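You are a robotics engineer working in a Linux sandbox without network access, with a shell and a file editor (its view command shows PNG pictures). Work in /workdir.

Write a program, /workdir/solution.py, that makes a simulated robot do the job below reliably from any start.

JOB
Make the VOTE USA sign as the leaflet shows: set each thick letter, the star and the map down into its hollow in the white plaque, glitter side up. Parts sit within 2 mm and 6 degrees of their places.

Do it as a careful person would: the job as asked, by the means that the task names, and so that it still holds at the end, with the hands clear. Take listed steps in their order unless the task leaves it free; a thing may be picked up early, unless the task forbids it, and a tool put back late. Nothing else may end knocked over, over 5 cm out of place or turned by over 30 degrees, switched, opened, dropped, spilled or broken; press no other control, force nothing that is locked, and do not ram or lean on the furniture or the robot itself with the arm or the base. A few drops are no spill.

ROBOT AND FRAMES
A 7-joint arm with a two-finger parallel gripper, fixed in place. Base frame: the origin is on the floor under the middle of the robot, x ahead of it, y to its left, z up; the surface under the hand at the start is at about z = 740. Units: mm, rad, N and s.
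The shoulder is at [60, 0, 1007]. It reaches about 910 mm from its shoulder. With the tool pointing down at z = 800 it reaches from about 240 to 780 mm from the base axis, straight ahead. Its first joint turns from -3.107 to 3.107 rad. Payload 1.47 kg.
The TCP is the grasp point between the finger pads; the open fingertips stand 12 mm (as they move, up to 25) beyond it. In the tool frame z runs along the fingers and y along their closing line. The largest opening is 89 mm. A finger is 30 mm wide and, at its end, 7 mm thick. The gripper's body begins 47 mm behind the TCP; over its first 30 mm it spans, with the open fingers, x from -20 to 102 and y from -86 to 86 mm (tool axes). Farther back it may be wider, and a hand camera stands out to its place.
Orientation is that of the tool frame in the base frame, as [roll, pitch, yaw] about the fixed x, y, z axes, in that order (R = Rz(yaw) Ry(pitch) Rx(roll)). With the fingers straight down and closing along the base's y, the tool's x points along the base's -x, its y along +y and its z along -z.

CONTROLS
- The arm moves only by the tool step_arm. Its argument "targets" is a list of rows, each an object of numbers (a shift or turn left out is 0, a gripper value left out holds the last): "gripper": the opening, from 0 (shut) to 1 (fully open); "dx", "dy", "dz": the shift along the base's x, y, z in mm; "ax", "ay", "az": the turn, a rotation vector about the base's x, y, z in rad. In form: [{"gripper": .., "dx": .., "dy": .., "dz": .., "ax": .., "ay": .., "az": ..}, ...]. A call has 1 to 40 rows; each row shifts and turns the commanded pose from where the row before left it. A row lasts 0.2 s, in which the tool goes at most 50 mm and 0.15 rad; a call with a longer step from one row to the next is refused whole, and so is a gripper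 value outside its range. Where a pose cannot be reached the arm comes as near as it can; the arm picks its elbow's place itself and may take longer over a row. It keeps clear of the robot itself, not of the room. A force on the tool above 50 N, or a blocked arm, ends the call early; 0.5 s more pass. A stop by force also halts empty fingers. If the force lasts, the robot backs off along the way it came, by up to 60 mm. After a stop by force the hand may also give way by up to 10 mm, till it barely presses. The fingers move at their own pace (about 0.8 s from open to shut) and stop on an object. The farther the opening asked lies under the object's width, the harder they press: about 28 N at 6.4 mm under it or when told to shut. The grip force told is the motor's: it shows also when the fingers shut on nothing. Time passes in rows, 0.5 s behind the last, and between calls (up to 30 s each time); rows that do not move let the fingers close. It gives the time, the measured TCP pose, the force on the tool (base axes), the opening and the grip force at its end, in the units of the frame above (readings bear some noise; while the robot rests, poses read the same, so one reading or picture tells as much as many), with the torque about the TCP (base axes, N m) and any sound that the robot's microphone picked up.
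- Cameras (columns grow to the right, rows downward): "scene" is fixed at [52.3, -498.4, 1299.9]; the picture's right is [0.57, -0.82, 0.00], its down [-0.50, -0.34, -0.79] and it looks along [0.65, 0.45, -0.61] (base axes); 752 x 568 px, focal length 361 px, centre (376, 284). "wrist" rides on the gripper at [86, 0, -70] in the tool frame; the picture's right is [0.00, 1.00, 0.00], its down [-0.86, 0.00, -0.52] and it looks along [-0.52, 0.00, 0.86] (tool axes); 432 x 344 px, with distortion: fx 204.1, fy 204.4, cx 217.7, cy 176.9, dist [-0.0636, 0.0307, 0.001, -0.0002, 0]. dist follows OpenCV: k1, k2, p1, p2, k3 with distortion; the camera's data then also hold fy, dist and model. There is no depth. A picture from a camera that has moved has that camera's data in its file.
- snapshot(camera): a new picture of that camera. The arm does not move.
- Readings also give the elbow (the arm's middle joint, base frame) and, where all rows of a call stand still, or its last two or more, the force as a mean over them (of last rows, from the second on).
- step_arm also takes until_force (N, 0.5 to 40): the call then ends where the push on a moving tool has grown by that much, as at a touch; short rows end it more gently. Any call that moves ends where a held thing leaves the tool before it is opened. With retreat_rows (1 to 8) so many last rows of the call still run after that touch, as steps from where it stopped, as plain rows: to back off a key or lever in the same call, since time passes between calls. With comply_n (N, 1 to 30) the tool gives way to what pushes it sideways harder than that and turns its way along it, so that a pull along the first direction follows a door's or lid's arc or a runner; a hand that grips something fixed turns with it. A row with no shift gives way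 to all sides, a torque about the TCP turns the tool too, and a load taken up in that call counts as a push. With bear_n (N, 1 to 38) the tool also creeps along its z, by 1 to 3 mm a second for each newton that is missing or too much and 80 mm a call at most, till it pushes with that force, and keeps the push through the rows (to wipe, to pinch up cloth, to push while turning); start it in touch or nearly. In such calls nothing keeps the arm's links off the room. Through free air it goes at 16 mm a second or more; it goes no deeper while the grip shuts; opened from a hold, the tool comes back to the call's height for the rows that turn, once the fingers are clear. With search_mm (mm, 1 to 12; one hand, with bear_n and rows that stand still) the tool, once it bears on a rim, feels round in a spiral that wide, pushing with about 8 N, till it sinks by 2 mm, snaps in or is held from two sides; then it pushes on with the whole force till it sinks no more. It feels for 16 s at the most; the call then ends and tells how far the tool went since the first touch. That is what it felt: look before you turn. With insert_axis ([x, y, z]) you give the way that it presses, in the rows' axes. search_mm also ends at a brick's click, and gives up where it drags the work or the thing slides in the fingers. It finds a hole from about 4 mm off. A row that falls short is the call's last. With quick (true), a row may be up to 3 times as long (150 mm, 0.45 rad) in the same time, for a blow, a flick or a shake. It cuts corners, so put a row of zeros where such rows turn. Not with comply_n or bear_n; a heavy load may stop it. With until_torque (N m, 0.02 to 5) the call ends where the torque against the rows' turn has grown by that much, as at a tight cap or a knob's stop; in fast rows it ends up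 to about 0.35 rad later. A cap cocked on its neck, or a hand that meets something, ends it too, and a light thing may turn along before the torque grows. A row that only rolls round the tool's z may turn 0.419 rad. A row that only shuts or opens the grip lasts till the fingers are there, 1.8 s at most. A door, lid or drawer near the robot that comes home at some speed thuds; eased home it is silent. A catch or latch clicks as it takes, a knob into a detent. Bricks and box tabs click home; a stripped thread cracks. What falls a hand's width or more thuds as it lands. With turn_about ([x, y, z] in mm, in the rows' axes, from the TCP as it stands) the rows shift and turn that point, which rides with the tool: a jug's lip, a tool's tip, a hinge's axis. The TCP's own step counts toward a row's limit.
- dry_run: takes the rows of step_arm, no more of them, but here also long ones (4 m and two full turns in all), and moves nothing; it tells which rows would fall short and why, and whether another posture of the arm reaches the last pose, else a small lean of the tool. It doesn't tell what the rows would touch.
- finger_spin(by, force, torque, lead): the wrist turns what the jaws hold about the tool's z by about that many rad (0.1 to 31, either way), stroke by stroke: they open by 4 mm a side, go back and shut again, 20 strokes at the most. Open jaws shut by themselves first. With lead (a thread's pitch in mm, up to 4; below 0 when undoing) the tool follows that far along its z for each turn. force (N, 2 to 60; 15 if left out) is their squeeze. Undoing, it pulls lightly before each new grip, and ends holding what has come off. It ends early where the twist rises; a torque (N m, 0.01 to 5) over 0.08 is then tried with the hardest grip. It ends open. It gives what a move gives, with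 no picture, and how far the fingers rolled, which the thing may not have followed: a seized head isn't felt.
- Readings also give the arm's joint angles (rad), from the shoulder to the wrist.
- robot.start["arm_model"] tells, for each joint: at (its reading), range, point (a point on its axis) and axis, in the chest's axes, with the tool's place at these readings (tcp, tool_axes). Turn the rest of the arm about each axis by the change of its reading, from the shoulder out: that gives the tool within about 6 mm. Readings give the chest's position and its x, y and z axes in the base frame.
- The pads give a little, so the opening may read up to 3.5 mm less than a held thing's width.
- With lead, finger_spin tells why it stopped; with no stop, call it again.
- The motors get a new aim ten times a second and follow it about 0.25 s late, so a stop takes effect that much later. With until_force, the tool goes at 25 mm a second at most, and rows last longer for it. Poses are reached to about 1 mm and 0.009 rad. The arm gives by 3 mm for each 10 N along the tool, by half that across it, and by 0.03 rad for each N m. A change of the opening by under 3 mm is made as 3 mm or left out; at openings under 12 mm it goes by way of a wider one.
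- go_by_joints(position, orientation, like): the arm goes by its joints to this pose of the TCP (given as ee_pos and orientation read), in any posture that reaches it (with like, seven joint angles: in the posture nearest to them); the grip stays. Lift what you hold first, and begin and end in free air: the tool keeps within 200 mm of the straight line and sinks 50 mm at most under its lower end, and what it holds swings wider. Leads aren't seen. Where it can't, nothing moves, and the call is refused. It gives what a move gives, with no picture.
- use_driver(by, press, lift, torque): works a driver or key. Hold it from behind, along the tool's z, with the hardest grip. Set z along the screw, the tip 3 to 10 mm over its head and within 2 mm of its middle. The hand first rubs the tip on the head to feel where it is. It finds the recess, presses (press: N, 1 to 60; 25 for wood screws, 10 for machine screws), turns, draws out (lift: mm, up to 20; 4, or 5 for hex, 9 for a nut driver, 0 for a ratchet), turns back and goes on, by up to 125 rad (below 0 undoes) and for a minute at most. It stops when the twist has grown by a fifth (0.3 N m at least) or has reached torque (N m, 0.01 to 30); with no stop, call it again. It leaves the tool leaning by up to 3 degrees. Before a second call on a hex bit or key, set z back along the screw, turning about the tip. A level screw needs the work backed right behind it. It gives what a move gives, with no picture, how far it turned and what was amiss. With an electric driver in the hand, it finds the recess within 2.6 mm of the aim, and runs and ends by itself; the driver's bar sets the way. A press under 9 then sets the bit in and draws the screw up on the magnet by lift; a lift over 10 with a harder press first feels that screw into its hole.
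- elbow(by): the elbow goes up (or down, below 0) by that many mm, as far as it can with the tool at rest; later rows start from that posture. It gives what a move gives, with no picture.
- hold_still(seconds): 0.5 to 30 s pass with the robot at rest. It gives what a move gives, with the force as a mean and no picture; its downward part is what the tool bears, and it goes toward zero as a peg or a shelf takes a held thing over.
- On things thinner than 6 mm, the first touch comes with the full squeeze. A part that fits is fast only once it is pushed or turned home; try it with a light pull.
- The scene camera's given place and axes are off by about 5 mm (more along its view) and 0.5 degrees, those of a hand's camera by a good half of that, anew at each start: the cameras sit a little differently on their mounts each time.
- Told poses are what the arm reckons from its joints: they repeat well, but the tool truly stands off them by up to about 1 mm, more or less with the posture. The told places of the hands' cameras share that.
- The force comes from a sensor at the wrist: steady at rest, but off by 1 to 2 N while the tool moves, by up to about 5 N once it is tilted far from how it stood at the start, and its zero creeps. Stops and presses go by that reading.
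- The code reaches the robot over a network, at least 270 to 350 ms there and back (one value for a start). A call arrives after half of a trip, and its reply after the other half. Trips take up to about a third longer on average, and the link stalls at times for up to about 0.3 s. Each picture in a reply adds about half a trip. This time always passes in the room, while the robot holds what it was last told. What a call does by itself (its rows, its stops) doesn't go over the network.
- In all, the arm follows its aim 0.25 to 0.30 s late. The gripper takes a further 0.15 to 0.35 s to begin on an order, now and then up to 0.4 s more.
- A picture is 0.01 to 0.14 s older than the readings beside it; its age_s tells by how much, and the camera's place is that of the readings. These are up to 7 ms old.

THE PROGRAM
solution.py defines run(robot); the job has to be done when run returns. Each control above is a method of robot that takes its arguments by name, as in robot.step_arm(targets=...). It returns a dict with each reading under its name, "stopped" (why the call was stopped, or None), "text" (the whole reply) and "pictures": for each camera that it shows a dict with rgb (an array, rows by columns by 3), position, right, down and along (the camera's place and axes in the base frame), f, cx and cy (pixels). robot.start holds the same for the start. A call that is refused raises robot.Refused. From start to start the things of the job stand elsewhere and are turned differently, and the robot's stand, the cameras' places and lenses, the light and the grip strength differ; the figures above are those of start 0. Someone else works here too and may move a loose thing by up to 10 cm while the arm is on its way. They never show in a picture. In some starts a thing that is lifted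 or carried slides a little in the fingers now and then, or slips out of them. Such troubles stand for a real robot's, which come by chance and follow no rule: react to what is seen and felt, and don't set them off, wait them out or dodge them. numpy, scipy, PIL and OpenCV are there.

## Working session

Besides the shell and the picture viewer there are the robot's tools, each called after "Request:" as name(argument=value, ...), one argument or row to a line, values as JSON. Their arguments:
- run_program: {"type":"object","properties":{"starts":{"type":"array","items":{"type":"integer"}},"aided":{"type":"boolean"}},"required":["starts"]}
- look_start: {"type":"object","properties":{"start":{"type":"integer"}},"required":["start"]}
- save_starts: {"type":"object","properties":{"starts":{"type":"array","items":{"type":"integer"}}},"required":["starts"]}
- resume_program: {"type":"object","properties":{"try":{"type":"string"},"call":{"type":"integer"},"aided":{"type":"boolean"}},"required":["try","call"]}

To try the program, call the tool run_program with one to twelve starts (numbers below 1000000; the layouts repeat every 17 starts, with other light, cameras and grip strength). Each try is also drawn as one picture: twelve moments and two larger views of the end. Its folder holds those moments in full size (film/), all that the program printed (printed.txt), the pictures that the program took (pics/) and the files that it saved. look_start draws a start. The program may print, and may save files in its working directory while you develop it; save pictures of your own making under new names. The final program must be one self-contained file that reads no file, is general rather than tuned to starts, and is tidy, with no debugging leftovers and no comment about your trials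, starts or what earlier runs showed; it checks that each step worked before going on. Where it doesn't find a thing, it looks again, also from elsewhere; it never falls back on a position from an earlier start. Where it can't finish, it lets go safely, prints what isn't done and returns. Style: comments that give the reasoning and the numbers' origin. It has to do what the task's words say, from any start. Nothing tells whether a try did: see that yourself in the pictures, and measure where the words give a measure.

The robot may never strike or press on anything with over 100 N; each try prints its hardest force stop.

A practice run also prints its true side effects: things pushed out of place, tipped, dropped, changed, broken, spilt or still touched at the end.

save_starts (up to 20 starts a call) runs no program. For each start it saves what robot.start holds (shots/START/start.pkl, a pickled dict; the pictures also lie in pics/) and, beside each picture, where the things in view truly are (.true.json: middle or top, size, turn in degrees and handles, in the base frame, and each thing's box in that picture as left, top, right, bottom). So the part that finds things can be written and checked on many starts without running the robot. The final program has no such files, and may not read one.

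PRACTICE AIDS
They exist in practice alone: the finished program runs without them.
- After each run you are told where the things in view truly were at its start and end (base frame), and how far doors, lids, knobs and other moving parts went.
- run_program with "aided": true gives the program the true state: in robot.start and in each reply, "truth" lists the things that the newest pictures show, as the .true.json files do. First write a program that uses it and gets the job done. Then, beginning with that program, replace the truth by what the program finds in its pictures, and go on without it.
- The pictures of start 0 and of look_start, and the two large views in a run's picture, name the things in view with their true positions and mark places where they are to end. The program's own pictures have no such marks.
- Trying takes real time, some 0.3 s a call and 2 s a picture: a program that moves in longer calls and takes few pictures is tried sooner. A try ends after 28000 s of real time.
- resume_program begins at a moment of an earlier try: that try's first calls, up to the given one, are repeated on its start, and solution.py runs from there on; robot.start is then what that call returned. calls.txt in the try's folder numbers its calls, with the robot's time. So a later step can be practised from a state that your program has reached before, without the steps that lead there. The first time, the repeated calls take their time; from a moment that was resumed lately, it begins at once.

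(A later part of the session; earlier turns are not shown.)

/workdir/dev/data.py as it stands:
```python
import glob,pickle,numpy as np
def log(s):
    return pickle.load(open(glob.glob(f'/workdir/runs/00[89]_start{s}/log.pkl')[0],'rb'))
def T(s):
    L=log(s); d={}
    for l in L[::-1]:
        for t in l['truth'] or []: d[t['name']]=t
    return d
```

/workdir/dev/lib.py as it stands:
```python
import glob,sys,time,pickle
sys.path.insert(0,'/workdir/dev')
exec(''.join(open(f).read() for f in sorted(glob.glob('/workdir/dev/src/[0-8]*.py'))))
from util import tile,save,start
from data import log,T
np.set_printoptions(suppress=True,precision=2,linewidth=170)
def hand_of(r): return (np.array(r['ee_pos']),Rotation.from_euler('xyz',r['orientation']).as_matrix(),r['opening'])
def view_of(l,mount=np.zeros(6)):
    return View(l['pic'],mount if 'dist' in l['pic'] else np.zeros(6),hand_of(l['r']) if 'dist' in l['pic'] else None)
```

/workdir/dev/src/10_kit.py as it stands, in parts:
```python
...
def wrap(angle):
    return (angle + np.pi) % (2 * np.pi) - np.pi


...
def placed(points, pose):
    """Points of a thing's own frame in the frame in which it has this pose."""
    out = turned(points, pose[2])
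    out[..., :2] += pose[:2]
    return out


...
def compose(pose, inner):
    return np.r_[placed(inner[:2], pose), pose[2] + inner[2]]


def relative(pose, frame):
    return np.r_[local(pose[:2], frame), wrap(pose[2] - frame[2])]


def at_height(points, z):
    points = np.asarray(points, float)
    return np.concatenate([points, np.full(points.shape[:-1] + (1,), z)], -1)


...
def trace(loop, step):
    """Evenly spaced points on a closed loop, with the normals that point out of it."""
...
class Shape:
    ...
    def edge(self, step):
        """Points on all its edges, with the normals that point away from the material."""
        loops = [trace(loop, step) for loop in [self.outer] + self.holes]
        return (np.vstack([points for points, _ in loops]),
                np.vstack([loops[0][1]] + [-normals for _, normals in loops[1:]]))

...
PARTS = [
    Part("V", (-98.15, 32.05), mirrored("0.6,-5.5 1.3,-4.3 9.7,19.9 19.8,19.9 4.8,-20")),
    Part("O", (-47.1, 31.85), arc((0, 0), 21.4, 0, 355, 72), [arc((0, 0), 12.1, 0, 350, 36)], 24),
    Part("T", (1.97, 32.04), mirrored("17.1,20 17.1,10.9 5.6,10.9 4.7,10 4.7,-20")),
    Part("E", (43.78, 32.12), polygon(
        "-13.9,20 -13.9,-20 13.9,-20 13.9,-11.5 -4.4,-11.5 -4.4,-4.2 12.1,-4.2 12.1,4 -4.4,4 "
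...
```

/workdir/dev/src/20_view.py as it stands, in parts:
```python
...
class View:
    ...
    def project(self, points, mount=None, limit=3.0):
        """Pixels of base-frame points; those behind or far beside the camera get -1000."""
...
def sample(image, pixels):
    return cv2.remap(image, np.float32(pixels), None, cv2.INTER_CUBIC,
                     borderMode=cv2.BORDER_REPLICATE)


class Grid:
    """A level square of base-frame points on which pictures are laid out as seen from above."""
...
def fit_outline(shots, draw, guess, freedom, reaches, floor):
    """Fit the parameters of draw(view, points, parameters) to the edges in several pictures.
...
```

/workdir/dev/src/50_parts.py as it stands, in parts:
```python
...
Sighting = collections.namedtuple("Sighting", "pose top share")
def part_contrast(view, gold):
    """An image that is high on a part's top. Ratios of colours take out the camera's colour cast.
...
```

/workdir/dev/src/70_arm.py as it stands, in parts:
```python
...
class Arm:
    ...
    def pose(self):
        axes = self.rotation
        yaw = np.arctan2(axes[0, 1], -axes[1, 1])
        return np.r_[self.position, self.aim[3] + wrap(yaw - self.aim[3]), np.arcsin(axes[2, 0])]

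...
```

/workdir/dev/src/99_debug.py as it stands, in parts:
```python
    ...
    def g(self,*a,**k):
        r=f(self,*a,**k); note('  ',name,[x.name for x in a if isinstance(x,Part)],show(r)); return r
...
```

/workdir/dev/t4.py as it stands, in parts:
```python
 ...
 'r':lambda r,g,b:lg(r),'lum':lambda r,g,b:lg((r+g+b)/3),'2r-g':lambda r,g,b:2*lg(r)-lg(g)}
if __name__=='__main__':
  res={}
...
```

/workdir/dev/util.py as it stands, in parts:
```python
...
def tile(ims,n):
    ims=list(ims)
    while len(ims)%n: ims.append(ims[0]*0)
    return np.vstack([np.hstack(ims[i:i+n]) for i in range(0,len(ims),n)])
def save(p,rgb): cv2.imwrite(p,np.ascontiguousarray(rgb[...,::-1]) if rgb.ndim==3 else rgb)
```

```bash
cd /workdir; cut -c1-210 runs/010_start12/notes.txt | grep -v '^ *[0-9]* #' | head -150
```

```text
   50    stop lower_to touch_plaque [ 0.61  0.5  10.13  0.    0.  ] [-0.5, 0.0, 0.8] stopped in row 12: the force on the tool changed by as much as was asked; the commanded pose now lies on the row's line, as f
   73    candidates [] 9
   77    recognise [] [('S', 0.68), ('U', 0.33), ('O', 0.27), ('E', 0.26)]
   80    recognise [] [('U', 0.89), ('T', 0.54), ('S', 0.28), ('V', 0.25)]
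   83    recognise [] [('V', 0.82), ('T', 0.43), ('A', 0.32), ('S', 0.24)]
   86    recognise [] [('T', 0.83), ('U', 0.38), ('A', 0.33), ('V', 0.32)]
   89    recognise [] [('A', 0.73), ('V', 0.44), ('T', 0.41), ('E', 0.25)]
   92    recognise [] [('A', 0.84), ('U', 0.72), ('T', 0.51), ('V', 0.42)]
   95    recognise [] [('star', 0.82), ('E', 0.17), ('T', 0.17), ('map', 0.09)]
   99    recognise [] [('V', 0.81), ('O', 0.71), ('S', 0.46), ('A', 0.4)]
  102    recognise [] [('V', 0.97), ('U', 0.89), ('O', 0.73), ('S', 0.56)]
  105    candidates [] 3
  108    recognise [] [('E', 0.68), ('T', 0.53), ('U', 0.38), ('S', 0.37)]
  112    recognise [] [('V', 0.86), ('U', 0.84), ('T', 0.53), ('A', 0.43)]
  114    recognise [] [('A', 0.85), ('U', 0.71), ('T', 0.49), ('V', 0.41)]
  118    candidates [] 1
  121    recognise [] [('T', 0.5), ('E', 0.44), ('V', 0.36), ('S', 0.32)]
  125    candidates [] 6
  128    recognise [] [('E', 0.72), ('T', 0.53), ('U', 0.4), ('A', 0.34)]
  131    recognise [] [('V', 0.92), ('U', 0.9), ('O', 0.73), ('T', 0.48)]
  134    recognise [] [('O', 0.82), ('S', 0.56), ('U', 0.31), ('E', 0.27)]
  137    recognise [] [('T', 0.86), ('A', 0.72), ('U', 0.44), ('S', 0.26)]
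  140    recognise [] [('A', 0.88), ('U', 0.74), ('T', 0.51), ('S', 0.33)]
  143    recognise [] [('E', 0.8), ('T', 0.65), ('U', 0.39), ('S', 0.36)]
  147    candidates [] 3
  150    recognise [] [('O', 0.86), ('S', 0.53), ('U', 0.35), ('E', 0.3)]
  153    recognise [] [('V', 0.86), ('S', 0.72), ('T', 0.44), ('A', 0.42)]
  156    recognise [] [('V', 0.91), ('O', 0.75), ('S', 0.5), ('T', 0.43)]
  160    candidates [] 3
  164    recognise [] [('map', 0.78), ('A', 0.24), ('T', 0.24), ('star', 0.24)]
  166    recognise [] [('map', 0.5), ('star', 0.24), ('T', 0.24)]
  169    recognise [] [('T', 0.62), ('E', 0.33), ('V', 0.33), ('U', 0.29)]
  173    recognise [] [('V', 0.8), ('T', 0.41), ('A', 0.37), ('U', 0.27)]
  173 V Sighting(pose=array([ 340.07, -343.88,    1.03]), top=np.float64(756.1330416796721), share=np.float64(0.8011695906432749)) (np.float64(-0.9890616332340274), array([ 340.12, -343.91,  771.52,    1.03,   
  178    still_there ['V'] False
  180    pick ['V'] None
  182    recognise [] [('V', 0.8), ('T', 0.41), ('A', 0.38), ('U', 0.29)]
  182 V Sighting(pose=array([ 339.98, -344.16,    1.04]), top=np.float64(756.1330515709881), share=np.float64(0.8011695906432749)) (np.float64(-0.9906818471357515), array([ 340.02, -344.18,  771.52,    1.04,   
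  186    still_there ['V'] False
  189    pick ['V'] None
  191    recognise [] [('V', 0.77), ('T', 0.4), ('A', 0.39), ('U', 0.25)]
  191 V Sighting(pose=array([ 340.1 , -344.01,    1.04]), top=np.float64(756.1330442701261), share=np.float64(0.7719298245614035)) (np.float64(-0.9882754785560077), array([ 340.15, -344.03,  771.52,    1.04,   
  197    still_there ['V'] True
  206    still_there ['V'] True
  208    pick ['V'] (array([ 0.57, -0.89, -0.02]), np.float64(-17.542831688828187))
  216    track_plaque [] True
  216 held V [-0.07  0.18  0.01] 0.75
  232 settled [-0.05 -0.36  8.62  0.    0.  ]
  234    stop lower_to insert [ 1.13 -0.01  6.72 -0.    0.  ] [-0.5, 0.1, 1.1] stopped in row 8: the force on the tool changed by as much as was asked; the commanded pose now lies on the row's line, as far alon
  234 down [0.15 0.04 4.72 0.   0.  ] [-0.5, 0.1, 1.1]
  242 search [-2.95 -0.86 -1.18 -0.01 -0.  ] [-0.4, 0.1, 1.4] ['chest position: [0.0, -0.0, 1007.1]', 'chest axes: [[1.0, 0.0, 0.0], [0.0, 1.0, 0.0], [0.0, 0.0, 1.0]]', 'stopped in row 3: it sank and bears agai
  245 seated [ 1.95 -1.67  0.02] 0.67
  250    recognise [] [('O', 0.78), ('S', 0.41), ('U', 0.29), ('E', 0.24)]
  250 O Sighting(pose=array([ 361.97, -260.49,   -0.  ]), top=np.float64(756.1331144536578), share=np.float64(0.7772511848341233)) (np.float64(-0.8767013261992144), array([ 361.97, -260.49,  771.21,   -1.57,   
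  255    still_there ['O'] True
  263    still_there ['O'] True
  266    pick ['O'] (array([0.3 , 0.23, 1.57]), np.float64(-16.137199916054783))
  274    track_plaque [] True
  274 held O [ 0.82 -0.3  -0.  ] 0.76
  282 settled [-0.16 -0.03  7.23 -0.    0.  ]
  286    stop lower_to insert [ 1.17 -0.96  1.33 -0.    0.  ] [-0.9, 0.2, 0.7] stopped in row 11: the force on the tool changed by as much as was asked; the commanded pose now lies on the row's line, as far alo
  286 down [ 0.04  0.57 -0.67 -0.    0.  ] [-0.9, 0.2, 0.7]
  288 seated [-0.96 -0.13 -1.57] 0.58
  295    recognise [] [('T', 0.85), ('U', 0.39), ('A', 0.39), ('E', 0.36)]
  295 T Sighting(pose=array([ 484.59, -393.16,    4.2 ]), top=np.float64(756.1330366289991), share=np.float64(0.8513513513513513)) (np.float64(-0.9790575465831062), array([ 484.59, -393.16,  771.51,   -2.08,   
  303    still_there ['T'] True
  310    still_there ['T'] True
  312    pick ['T'] (array([ 0.05,  0.48, -0.02]), np.float64(-15.739388204037027))
  318    track_plaque [] True
  318 held T [ 1.51 -1.47  0.02] 0.58
  323 settled [-0.24 -0.13  8.33 -0.    0.  ]
  325    stop lower_to insert [ 0.02  0.04  9.73 -0.    0.  ] [-0.6, 0.0, 1.1] stopped in row 4: the force on the tool changed by as much as was asked; the commanded pose now lies on the row's line, as far alon
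  325 down [0.26 0.07 7.73 0.   0.  ] [-0.6, 0.0, 1.1]
  332 search [-2.14 -2.33  1.53 -0.    0.  ] [-0.2, 0.2, 1.0] ['chest position: [0.0, -0.0, 1007.1]', 'chest axes: [[1.0, 0.0, 0.0], [0.0, 1.0, 0.0], [0.0, 0.0, 1.0]]', 'stopped in row 3: it sank and bears agai
  335 seated [ 1.13 -1.75  0.02] 0.76
  340    recognise [] [('E', 0.72), ('U', 0.36), ('A', 0.34), ('S', 0.33)]
  340 E Sighting(pose=array([ 507.68, -289.23,    5.23]), top=np.float64(756.1330513665746), share=np.float64(0.7184466019417476)) (np.float64(-0.22409146075695185), array([ 507.68, -289.23,  771.51,   -1.05,  
  344    still_there ['E'] True
  350    still_there ['E'] True
  352    pick ['E'] (array([-0.14,  0.1 ,  0.03]), np.float64(-16.156969932398738))
  357    track_plaque [] True
  357 held E [ 0.75  1.15 -0.06] 0.44
  362 settled [-0.06  0.14  7.91 -0.    0.  ]
  364    stop lower_to insert [ 0.04  0.1   7.71 -0.    0.  ] [-0.2, 0.0, 0.1] stopped in row 5: the force on the tool changed by as much as was asked; the commanded pose now lies on the row's line, as far alon
  364 down [ 0.14 -0.06  5.71 -0.    0.  ] [-0.2, 0.0, 0.1]
  380 search [-7.96 -1.76  2.31 -0.04  0.02] [-0.1, 1.3, 0.5] ['chest position: [0.0, 0.1, 1007.1]', 'chest axes: [[1.0, 0.0001, 0.0], [-0.0001, 1.0, 0.0], [0.0, 0.0, 1.0]]', 'stopped in row 3: it sank and bear
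  384 seated [0.36 0.37 0.11] 0.17
  388    recognise [] [('U', 0.77), ('S', 0.35), ('A', 0.21)]
  388 U Sighting(pose=array([ 409.91, -344.01,    4.75]), top=np.float64(756.1330026275795), share=np.float64(0.7684210526315789)) (np.float64(-1.002573524893772), array([ 409.86, -344.02,  771.5 ,   -1.54,    
  393    still_there ['U'] True
  404    still_there ['U'] True
  407    pick ['U'] (array([-0.04,  0.69,  0.01]), np.float64(-16.659041570832073))
  412    track_plaque [] True
  412 held U [ 0.47  0.37 -0.02] 0.81
  422 settled [ 0.13  0.19  8.61 -0.01 -0.  ]
  424    stop lower_to insert [-0.63 -1.82  6.71 -0.    0.  ] [0.1, 0.5, -0.1] stopped in row 6: the force on the tool changed by as much as was asked; the commanded pose now lies on the row's line, as far alon
  424 down [-0.07  0.19  4.71 -0.01  0.  ] [0.1, 0.5, -0.1]
  428 search [-4.17 -1.21 -2.69  0.    0.  ] [-5.3, 0.9, 9.3] ['chest axes: [[1.0, 0.0, 0.0002], [0.0, 1.0, 0.0], [-0.0002, 0.0, 1.0]]', 'stops so far: 1, the hardest at 51 N', 'stopped in row 3: the force on t
  433 seated [ 1.68 -4.1   0.01] 0.83
  438    recognise [] [('S', 0.62), ('star', 0.23), ('A', 0.2)]
  442    candidates [] 1
  444    recognise [] [('S', 0.65), ('A', 0.16)]
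  447    candidates [] 0
  451    candidates [] 0
  454    candidates [] 0
  457    candidates [] 0
  460    candidates [] 0
  462    candidates [] 0
  465    candidates [] 0
  468    candidates [] 0
  468 S None None
  474    recognise [] [('A', 0.76), ('S', 0.17)]
  474 A Sighting(pose=array([ 400.9 , -436.92,    2.43]), top=np.float64(756.133086208447), share=np.float64(0.7628865979381443)) (np.float64(-0.953481224055166), array([ 400.9 , -436.92,  771.51,   -0.71,    0
  479    still_there ['A'] True
  487    still_there ['A'] True
  489    pick ['A'] (array([-0.02,  1.02,  3.13]), np.float64(-15.033170270433857))
  496    track_plaque [] True
  496 held A [-0.42 -1.75 -0.02] 0.73
  503 settled [-0.04  0.29  6.83  0.   -0.  ]
  505    stop lower_to insert [-0.31  0.8   7.73 -0.   -0.  ] [-0.1, 0.2, 0.7] stopped in row 5: the force on the tool changed by as much as was asked; the commanded pose now lies on the row's line, as far alon
  505 down [-0.24  0.39  5.73  0.   -0.  ] [-0.1, 0.2, 0.7]
  509 search [ 0.66 -0.01 -0.47 -0.02 -0.  ] [-0.5, 0.3, 1.3] ['chest axes: [[1.0, 0.0, 0.0], [0.0, 1.0, 0.0], [0.0, 0.0, 1.0]]', 'stops so far: 1, the hardest at 51 N', 'stopped in row 3: it sank and bears aga
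  513 seated [-0.86  0.27  0.01] 0.73
  520    recognise [] [('star', 0.94)]
  520 star Sighting(pose=array([ 503.33, -475.89,    0.58]), top=np.float64(756.1331120721579), share=np.float64(0.937888198757764)) (np.float64(-0.520381353079044), array([ 505.36, -476.67,  771.22,    1.2 ,  
  528    still_there ['star'] True
  538    still_there ['star'] True
  540    pick ['star'] (array([ 0.06,  1.75, -0.63]), np.float64(-14.818297706699468))
  545    track_plaque [] True
  545 held star [-1.04 -0.22 -0.  ] 0.84
  552 settled [-0.09  0.28  7.45  0.01  0.  ]
  555    stop lower_to insert [ 1.26 -0.27  2.65  0.    0.  ] [-0.4, 0.2, 0.6] stopped in row 10: the force on the tool changed by as much as was asked; the commanded pose now lies on the row's line, as far alo
  555 down [ 0.41 -0.32  0.65  0.01  0.  ] [-0.4, 0.2, 0.6]
  558 seated [-0.47 -0.27  2.5 ] 0.42
  563    recognise [] [('map', 0.77)]
  563 map Sighting(pose=array([323.93, -12.01,   0.98]), top=np.float64(756.133030756668), share=np.float64(0.7688888888888888)) (np.float64(0.5972270411869162), array([324.63, -13.13, 771.45,  -2.58,   0.  ]),
  574    still_there ['map'] True
  585    still_there ['map'] True
  587    pick ['map'] (array([-1.1 , -1.22, -2.72]), np.float64(-15.12246129118148))
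  596    track_plaque [] True
  596 held map [1.67 0.48 0.  ] 0.63
  608 settled [ 0.3  -0.26  7.54 -0.   -0.  ]
  609    stop lower_to insert [ 2.01  0.68  8.94 -0.01 -0.  ] [-0.6, -0.2, 0.4] stopped in row 3: the force on the tool changed by as much as was asked; the commanded pose now lies on the row's line, as far alo
  609 down [ 0.6  -0.26  6.94 -0.   -0.  ] [-0.6, -0.2, 0.4]
  614 search [-0.4   0.74  0.84  0.01 -0.01] [-0.6, -0.3, 0.9] ['chest axes: [[1.0, 0.0, 0.0], [0.0, 1.0, 0.0], [0.0, 0.0, 1.0]]', 'stops so far: 1, the hardest at 51 N', 'stopped in row 3: it sank and bears ag
  617 seated [ 0.16 -0.08  0.  ] 0.47
  620 END 758.13 [-0.95  0.39  6.66  0.33 -0.74  0.11] (array([ 253.7 , -531.64,   -1.57]), array([ 557.72, -144.53,   -1.57])) cpu 41.02
```

```bash
cd /workdir/dev; cat >> lib.py <<'E'
P={p.name:p for p in PARTS}
def pname(n): return n.split()[1].upper() if 'letter' in n else n.split()[2]
def tpose(t):
    p=np.r_[t['centre'][:2],np.radians(t['yaw'])]
    return compose(p,[0,-2.25,0]) if 'star' in t['name'] else p
def runlog(pat): return pickle.load(open(sorted(glob.glob(f'/workdir/runs/{pat}/log.pkl'))[-1],'rb'))
def V_(l): return view_of(l,l['mount'])
def bright(im,g=.7): return (255*(np.clip(im,0,255)/255)**g).astype(np.uint8)
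E
python3 - <<'E'
from lib import *
L=runlog('010_start12')
ims=[]
for i,l in enumerate(L):
    if l['held'] in ('V','T','E','star','map') and l['tag'].startswith('pick'):
        for k in (i-1,i,i+1,i+2):
            ims.append(cv2.resize(bright(L[k]['pic']['rgb'][120:290,120:320]),None,fx=2.2,fy=2.2,interpolation=cv2.INTER_CUBIC))
save('a.png',tile(ims,4))
E
```

```text
(no output)
```

View /workdir/dev/a.png

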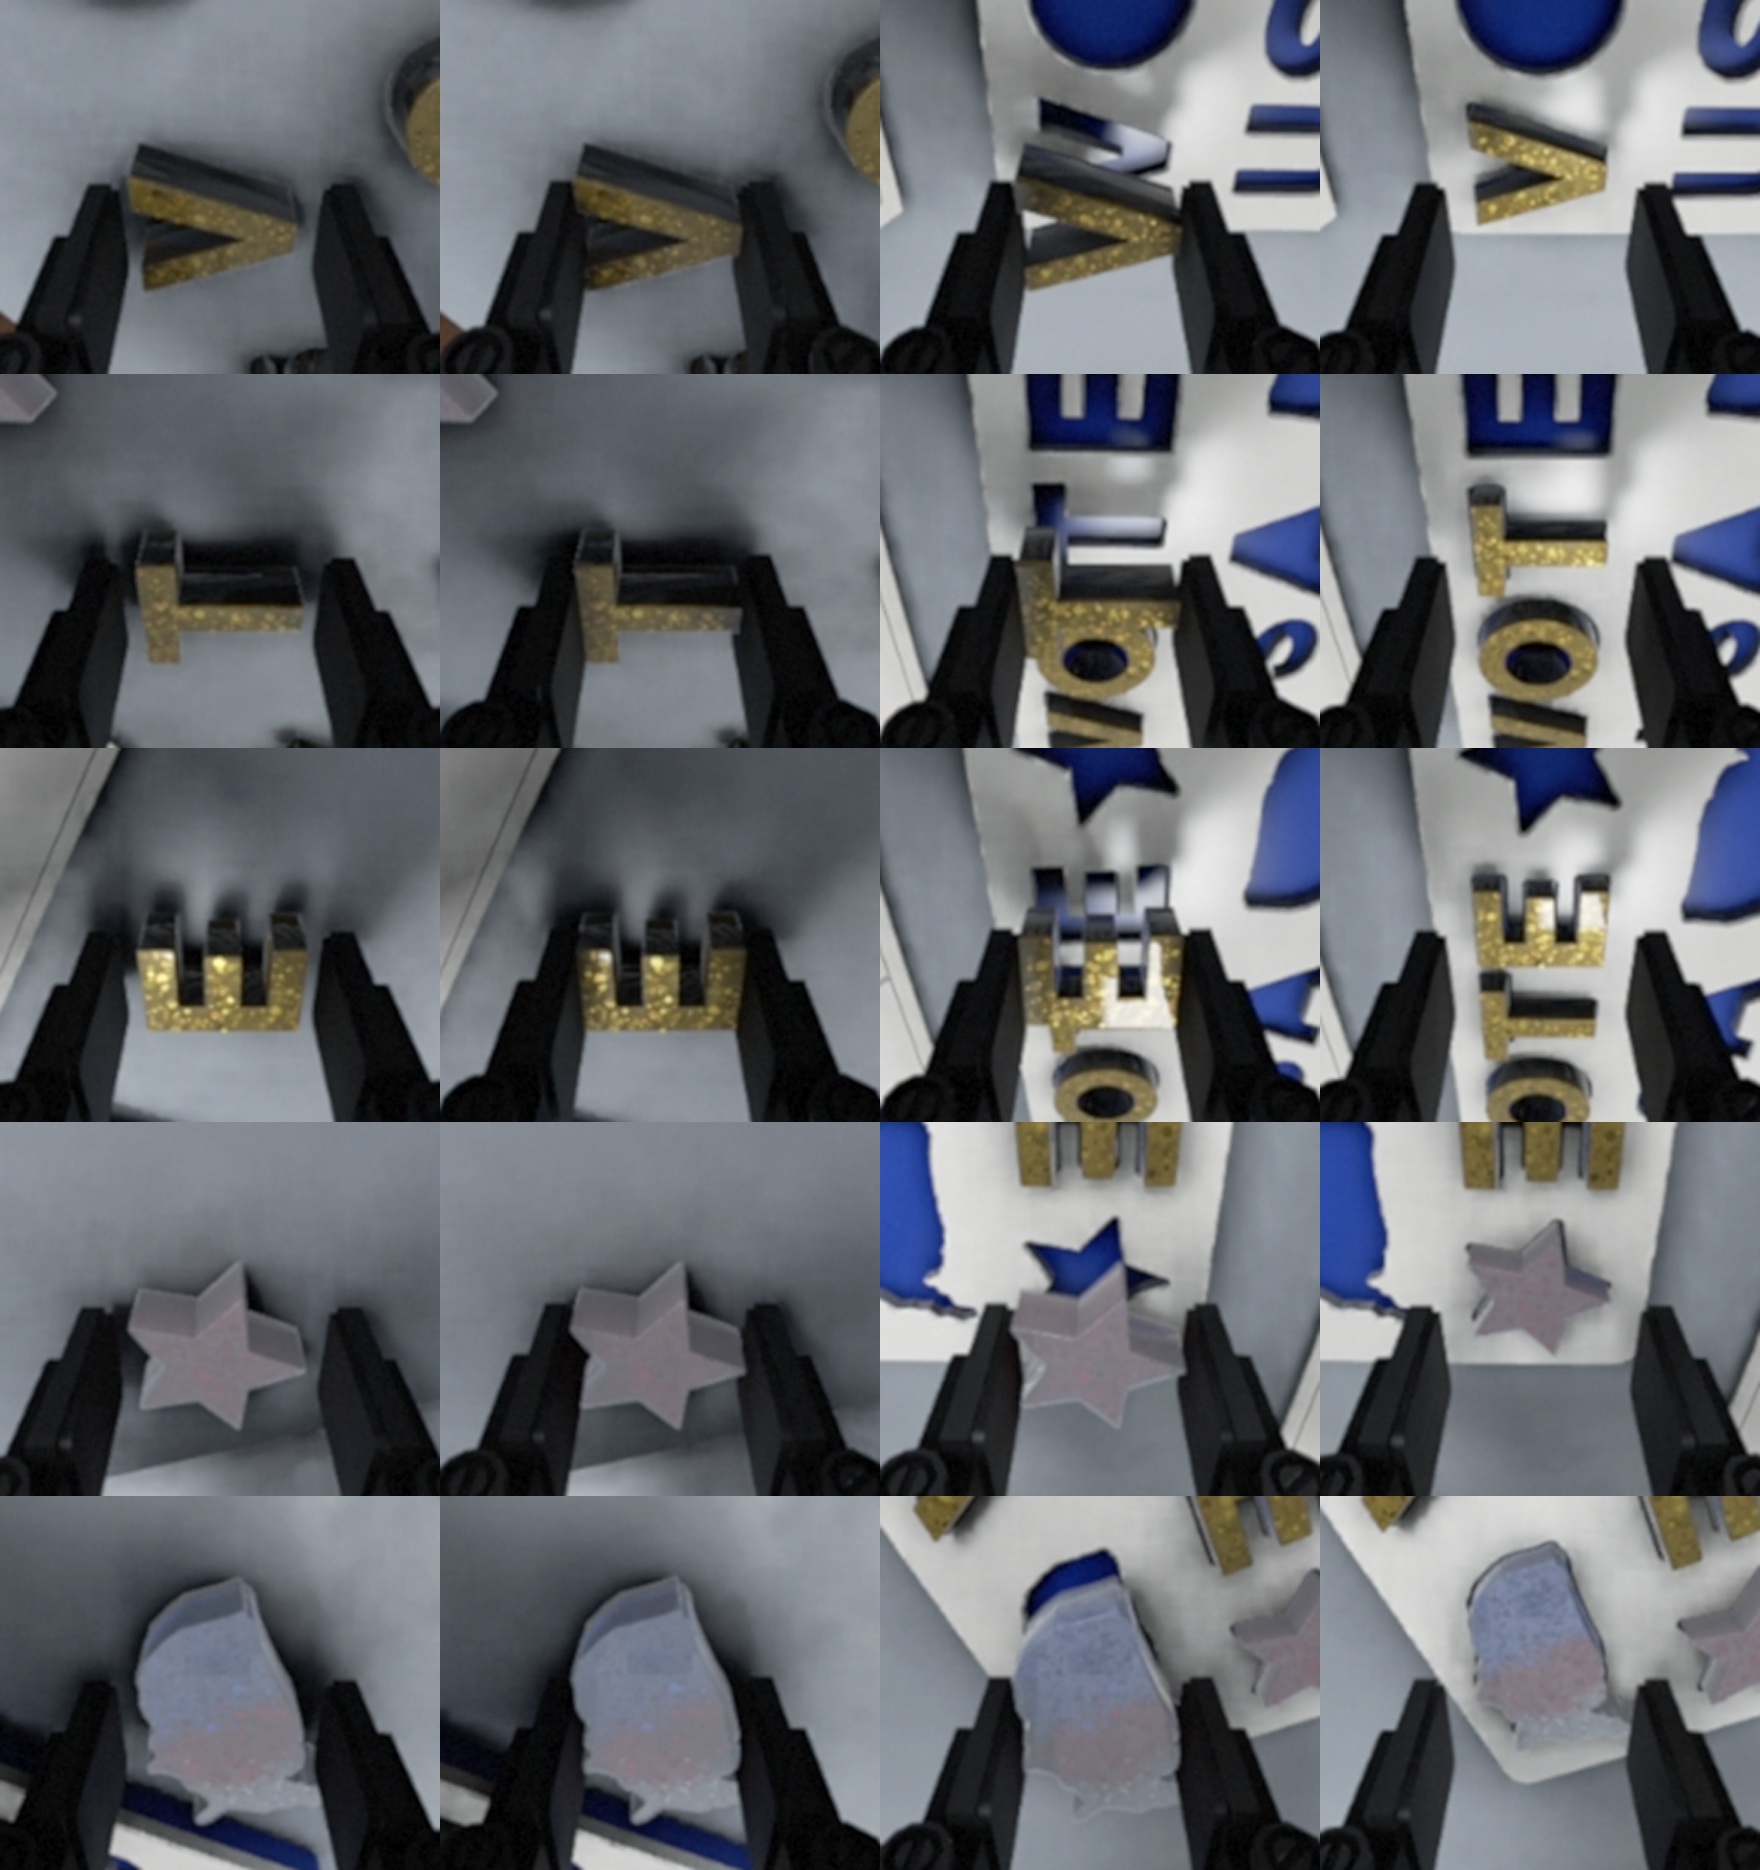

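```bash
cd /workdir/dev; cat > t7.py <<'E'
from lib import *
L=runlog('010_start12')
ims=[]
for i,l in enumerate(L):
    if l['held'] in ('V','U','star') and l['tag'].startswith('pick'):
        p=P[l['held']]; pose,top,_=L[i-1]['loose'][p.name]
        for k in (i-3,i):
            v=V_(L[k]); g=Grid(pose,32,.15,756.1); im=sample(v.rgb,v.project(g.points))
            Y=im@np.float32([.3,.59,.11]); C=sample(part_contrast(v,p.gold),v.project(g.points))
            for a in (Y,C):
                a=np.repeat(cv2.normalize(a,None,0,255,cv2.NORM_MINMAX)[...,None],3,2).astype(np.uint8)
                for q in placed(p.edge(2)[0],pose): cv2.circle(a,tuple(np.round((q-pose[:2])/.15+len(a)//2).astype(int)),1,(255,0,0),-1)
                ims.append(a)
save('a.png',tile(ims,4))
E
python3 t7.py
```

```text
(no output)
```

View /workdir/dev/a.png

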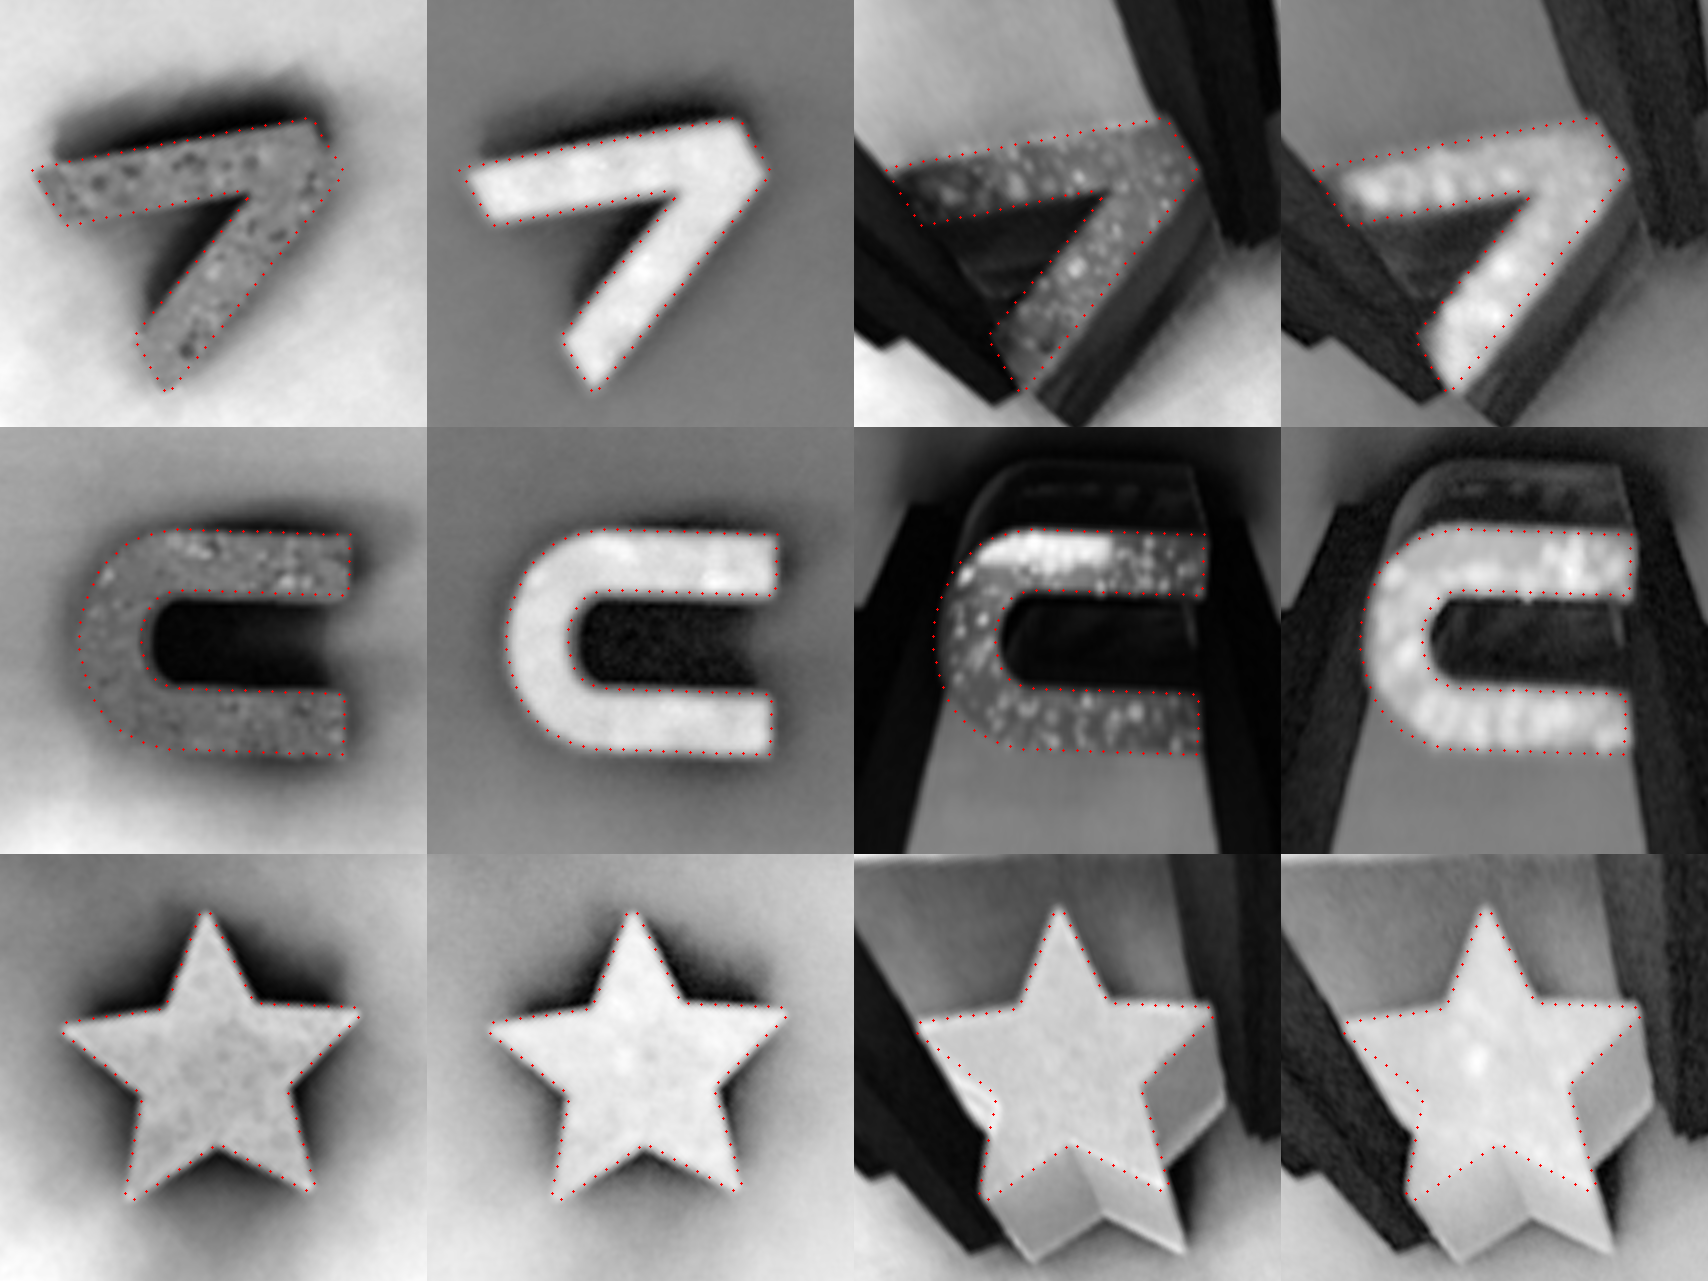

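```bash
cd /workdir/dev; cat > t8.py <<'E'
from lib import *
import lib
def feat(view,part,pose,top,kind):
    px=view.project(at_height(placed(trace(part.outer,2)[0],pose),top)); lo=np.maximum(px.min(0).astype(int)-15,0); hi=px.max(0).astype(int)+15
    gam=kind[1]; im=(view.rgb/255)**gam
    box=im[lo[1]:hi[1],lo[0]:hi[0]].reshape(-1,3)
    if part.gold:
        y=(im[...,0]+im[...,1])/2; k=np.percentile((box[:,0]+box[:,1]+.002)/2/(box[:,2]+.001),30)
        f=y-k*kind[2]*im[...,2]
    else: f=im[...,0]*.5+im[...,1]*.5
    P,N=part.edge(1.); ins=np.median(sample(f,view.project(at_height(placed(P-2.5*N,pose),top))[None]))
    f=f/ins
    return np.minimum(f,kind[3]).astype(np.float32)
def fp(views,part,pose,top,kind,play=.01,reaches=(3,2,1.5)):
    points,normals=part.edge(1.)
    shots=[(v,part_contrast(v,part.gold) if kind[0]=='log' else feat(v,part,pose,top,kind),points,normals) for v in views]
    x,c=fit_outline(shots,draw_level,np.r_[pose,top],[20,20,.001 if part.name=='O' else 1,play],reaches,.06)
    return Sighting(x[:3],x[3],np.min(c[:,1]/np.maximum(c[:,0],len(points)/2)))
if __name__=='__main__':
  L=runlog('010_start12')
  for kind in [('log',),('g',1,1,9),('g',1,1,1.1),('l',2.2,1,9),('l',2.2,1,1.1),('l',2.2,.8,1.1),('l',2.2,1.1,1.1)]:
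    R=[];S=[]
    for i,l in enumerate(L):
        if l['held'] and l['tag'].startswith('pick'):
            p=P[l['held']]; pose,top,_=L[i-1]['loose'][p.name]; top=756.1
            tool=lambda l:np.r_[l['r']['ee_pos'][:2],np.arctan2(*hand_of(l['r'])[1][[1,0],0])]
            a=fp([V_(L[i-3])],p,pose,top,kind); b=fp([V_(L[i-3]),V_(L[i-1])],p,a.pose,top,kind,1)
            h=fp([V_(l)],p,b.pose,b.top,kind); r=relative(h.pose,tool(l))
            h2=fp([V_(L[i+1])],p,compose(tool(L[i+1]),r),b.top+L[i+1]['r']['ee_pos'][2]-l['r']['ee_pos'][2],kind); r2=relative(h2.pose,tool(L[i+1]))
            R.append([a.share,h.share,h2.share,b.top-top,r[1],np.degrees(wrap(r[2]*2)/2),r[0]-relative(b.pose,tool(l))[0],*(r2-r)[:2]])
    R=np.array(R); print(kind)
    for n,row in zip(['sh','shH','shP','dz','y','yaw','dx','hx','hy'],R.T):
        if n not in('shH',): print('   %4s'%n,row,end='\n' if n in('shP','y','dx','hy') else '')
E
python3 t8.py
```

```text
('log',)
     sh [0.78 0.78 0.84 0.71 0.77 0.77 0.95 0.76]    shP [0.73 0.76 0.58 0.47 0.85 0.74 0.85 0.65]
     dz [-1.6  -0.9  -0.   -0.85 -0.83 -0.24  0.64  0.9 ]      y [-1.11  0.23  0.49  0.08  0.67  1.02  1.75 -1.22]
    yaw [ -1.38 -89.99  -1.06   1.82   0.7   -0.59 -36.3   24.2 ]     dx [-0.2  -0.04  0.11  0.17  0.02  0.36  0.32 -0.09]
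     hx [-0.    0.86  1.52  0.45  0.52 -0.44 -1.03  1.67]     hy [ 0.42 -0.55 -1.47  0.94 -0.29 -1.75 -0.22  0.47]
('g', 1, 1, 9)
     sh [0.94 1.   0.97 0.94 0.97 0.96 0.99 0.78]    shP [0.72 0.77 0.62 0.49 0.65 0.77 0.85 0.72]
     dz [-0.76 -0.46  0.22 -0.37 -0.45 -0.23  0.72  0.98]      y [-0.94  0.56  0.22  0.45  0.39  0.74  1.84 -1.2 ]
    yaw [ -0.65 -89.99  -0.3    1.03   0.34  -0.61 -36.07  24.12]     dx [-0.17  0.04  0.08  0.17  0.04  0.08  0.32 -0.05]
     hx [-0.46  1.04  1.46 -0.19  0.24  0.19 -1.09  1.67]     hy [ 0.35 -0.94  0.51  0.07 -0.1  -1.33 -0.3   0.44]
('g', 1, 1, 1.1)
     sh [0.94 1.   0.97 0.94 0.98 0.96 0.99 0.84]    shP [0.74 0.76 0.64 0.5  0.71 0.79 0.85 0.5 ]
     dz [-0.8  -0.45  0.23 -0.39 -0.45 -0.23  0.72  1.06]      y [-0.97  0.57  0.24  0.49  0.33  0.73  1.85 -1.57]
    yaw [ -0.94 -89.99  -0.38   1.17   0.24  -0.62 -36.02  23.26]     dx [-0.22  0.02  0.13  0.18 -0.06  0.06  0.33  0.06]
     hx [-0.33  0.93  1.34 -0.23  0.39  0.22 -1.11  1.46]     hy [ 0.52 -0.91  0.55  0.34 -0.04 -1.35 -0.31  0.98]
('l', 2.2, 1, 9)
     sh [0.88 0.94 0.95 0.89 0.94 0.95 1.   0.8 ]    shP [0.66 0.46 0.54 0.54 0.82 0.69 0.83 0.62]
     dz [-0.21 -0.01  0.83  0.3  -0.2  -0.01  0.8   0.95]      y [-1.68  0.68  0.15  0.57  0.21  0.67  1.91 -1.68]
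    yaw [ -0.41 -89.99   0.34   0.42   0.11  -0.09 -35.94  23.4 ]     dx [-0.27  0.04  0.11  0.06  0.02  0.07  0.4   0.11]
     hx [-0.53  1.01  1.54  1.62 -0.31  0.6  -1.19  1.75]     hy [ 0.79 -0.9  -0.15  0.03  0.14 -1.32 -0.36  0.16]
('l', 2.2, 1, 1.1)
     sh [0.9  0.96 0.97 0.89 0.98 0.96 1.   0.88]    shP [0.77 0.46 0.59 0.6  0.88 0.75 0.79 0.42]
     dz [-0.23 -0.06  0.82  0.23 -0.22 -0.03  0.78  1.05]      y [-1.48  0.61  0.16  0.6   0.18  0.59  1.95 -1.71]
    yaw [ -0.3  -89.99   0.38   0.28   0.98  -0.1  -35.84  22.88]     dx [-0.23  0.06  0.17  0.04 -0.   -0.01  0.49  0.11]
     hx [-0.53  0.66  1.59  1.54 -0.29  0.61 -1.34  1.41]     hy [ 0.61 -0.92 -0.23  0.01  0.08 -1.31 -0.36  1.26]
('l', 2.2, 0.8, 1.1)
     sh [0.85 0.93 0.94 0.85 0.95 0.95 1.   0.88]    shP [0.48 0.37 0.52 0.5  0.6  0.74 0.79 0.42]
     dz [-0.24 -0.09  1.    0.16 -0.27 -0.03  0.78  1.05]      y [-1.7   0.61  0.23  0.63  0.16  0.59  1.95 -1.71]
    yaw [ -0.73 -89.99   0.32   0.2    0.95   0.05 -35.84  22.88]     dx [-0.38  0.05  0.1  -0.28  0.   -0.16  0.49  0.11]
     hx [-0.28  0.22  1.78  1.67 -0.45  0.71 -1.34  1.41]     hy [ 1.08 -1.11 -0.67  0.04  0.02 -1.38 -0.36  1.26]
('l', 2.2, 1.1, 1.1)
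     sh [0.91 0.98 0.98 0.93 0.97 0.97 1.   0.88]    shP [0.8  0.65 0.64 0.61 0.88 0.76 0.79 0.42]
     dz [-0.24 -0.05  0.75  0.23 -0.21 -0.04  0.78  1.05]      y [-1.42  0.61  0.13  0.59  0.21  0.63  1.95 -1.71]
    yaw [ -0.18 -89.99   0.46   0.42   0.87   0.04 -35.84  22.88]     dx [-0.19  0.08  0.18  0.14 -0.01  0.04  0.49  0.11]
     hx [-0.48  0.49  1.5   0.3  -0.13  0.55 -1.34  1.41]     hy [ 0.77 -0.83 -0.03 -0.02  0.06 -1.32 -0.36  1.26]
```

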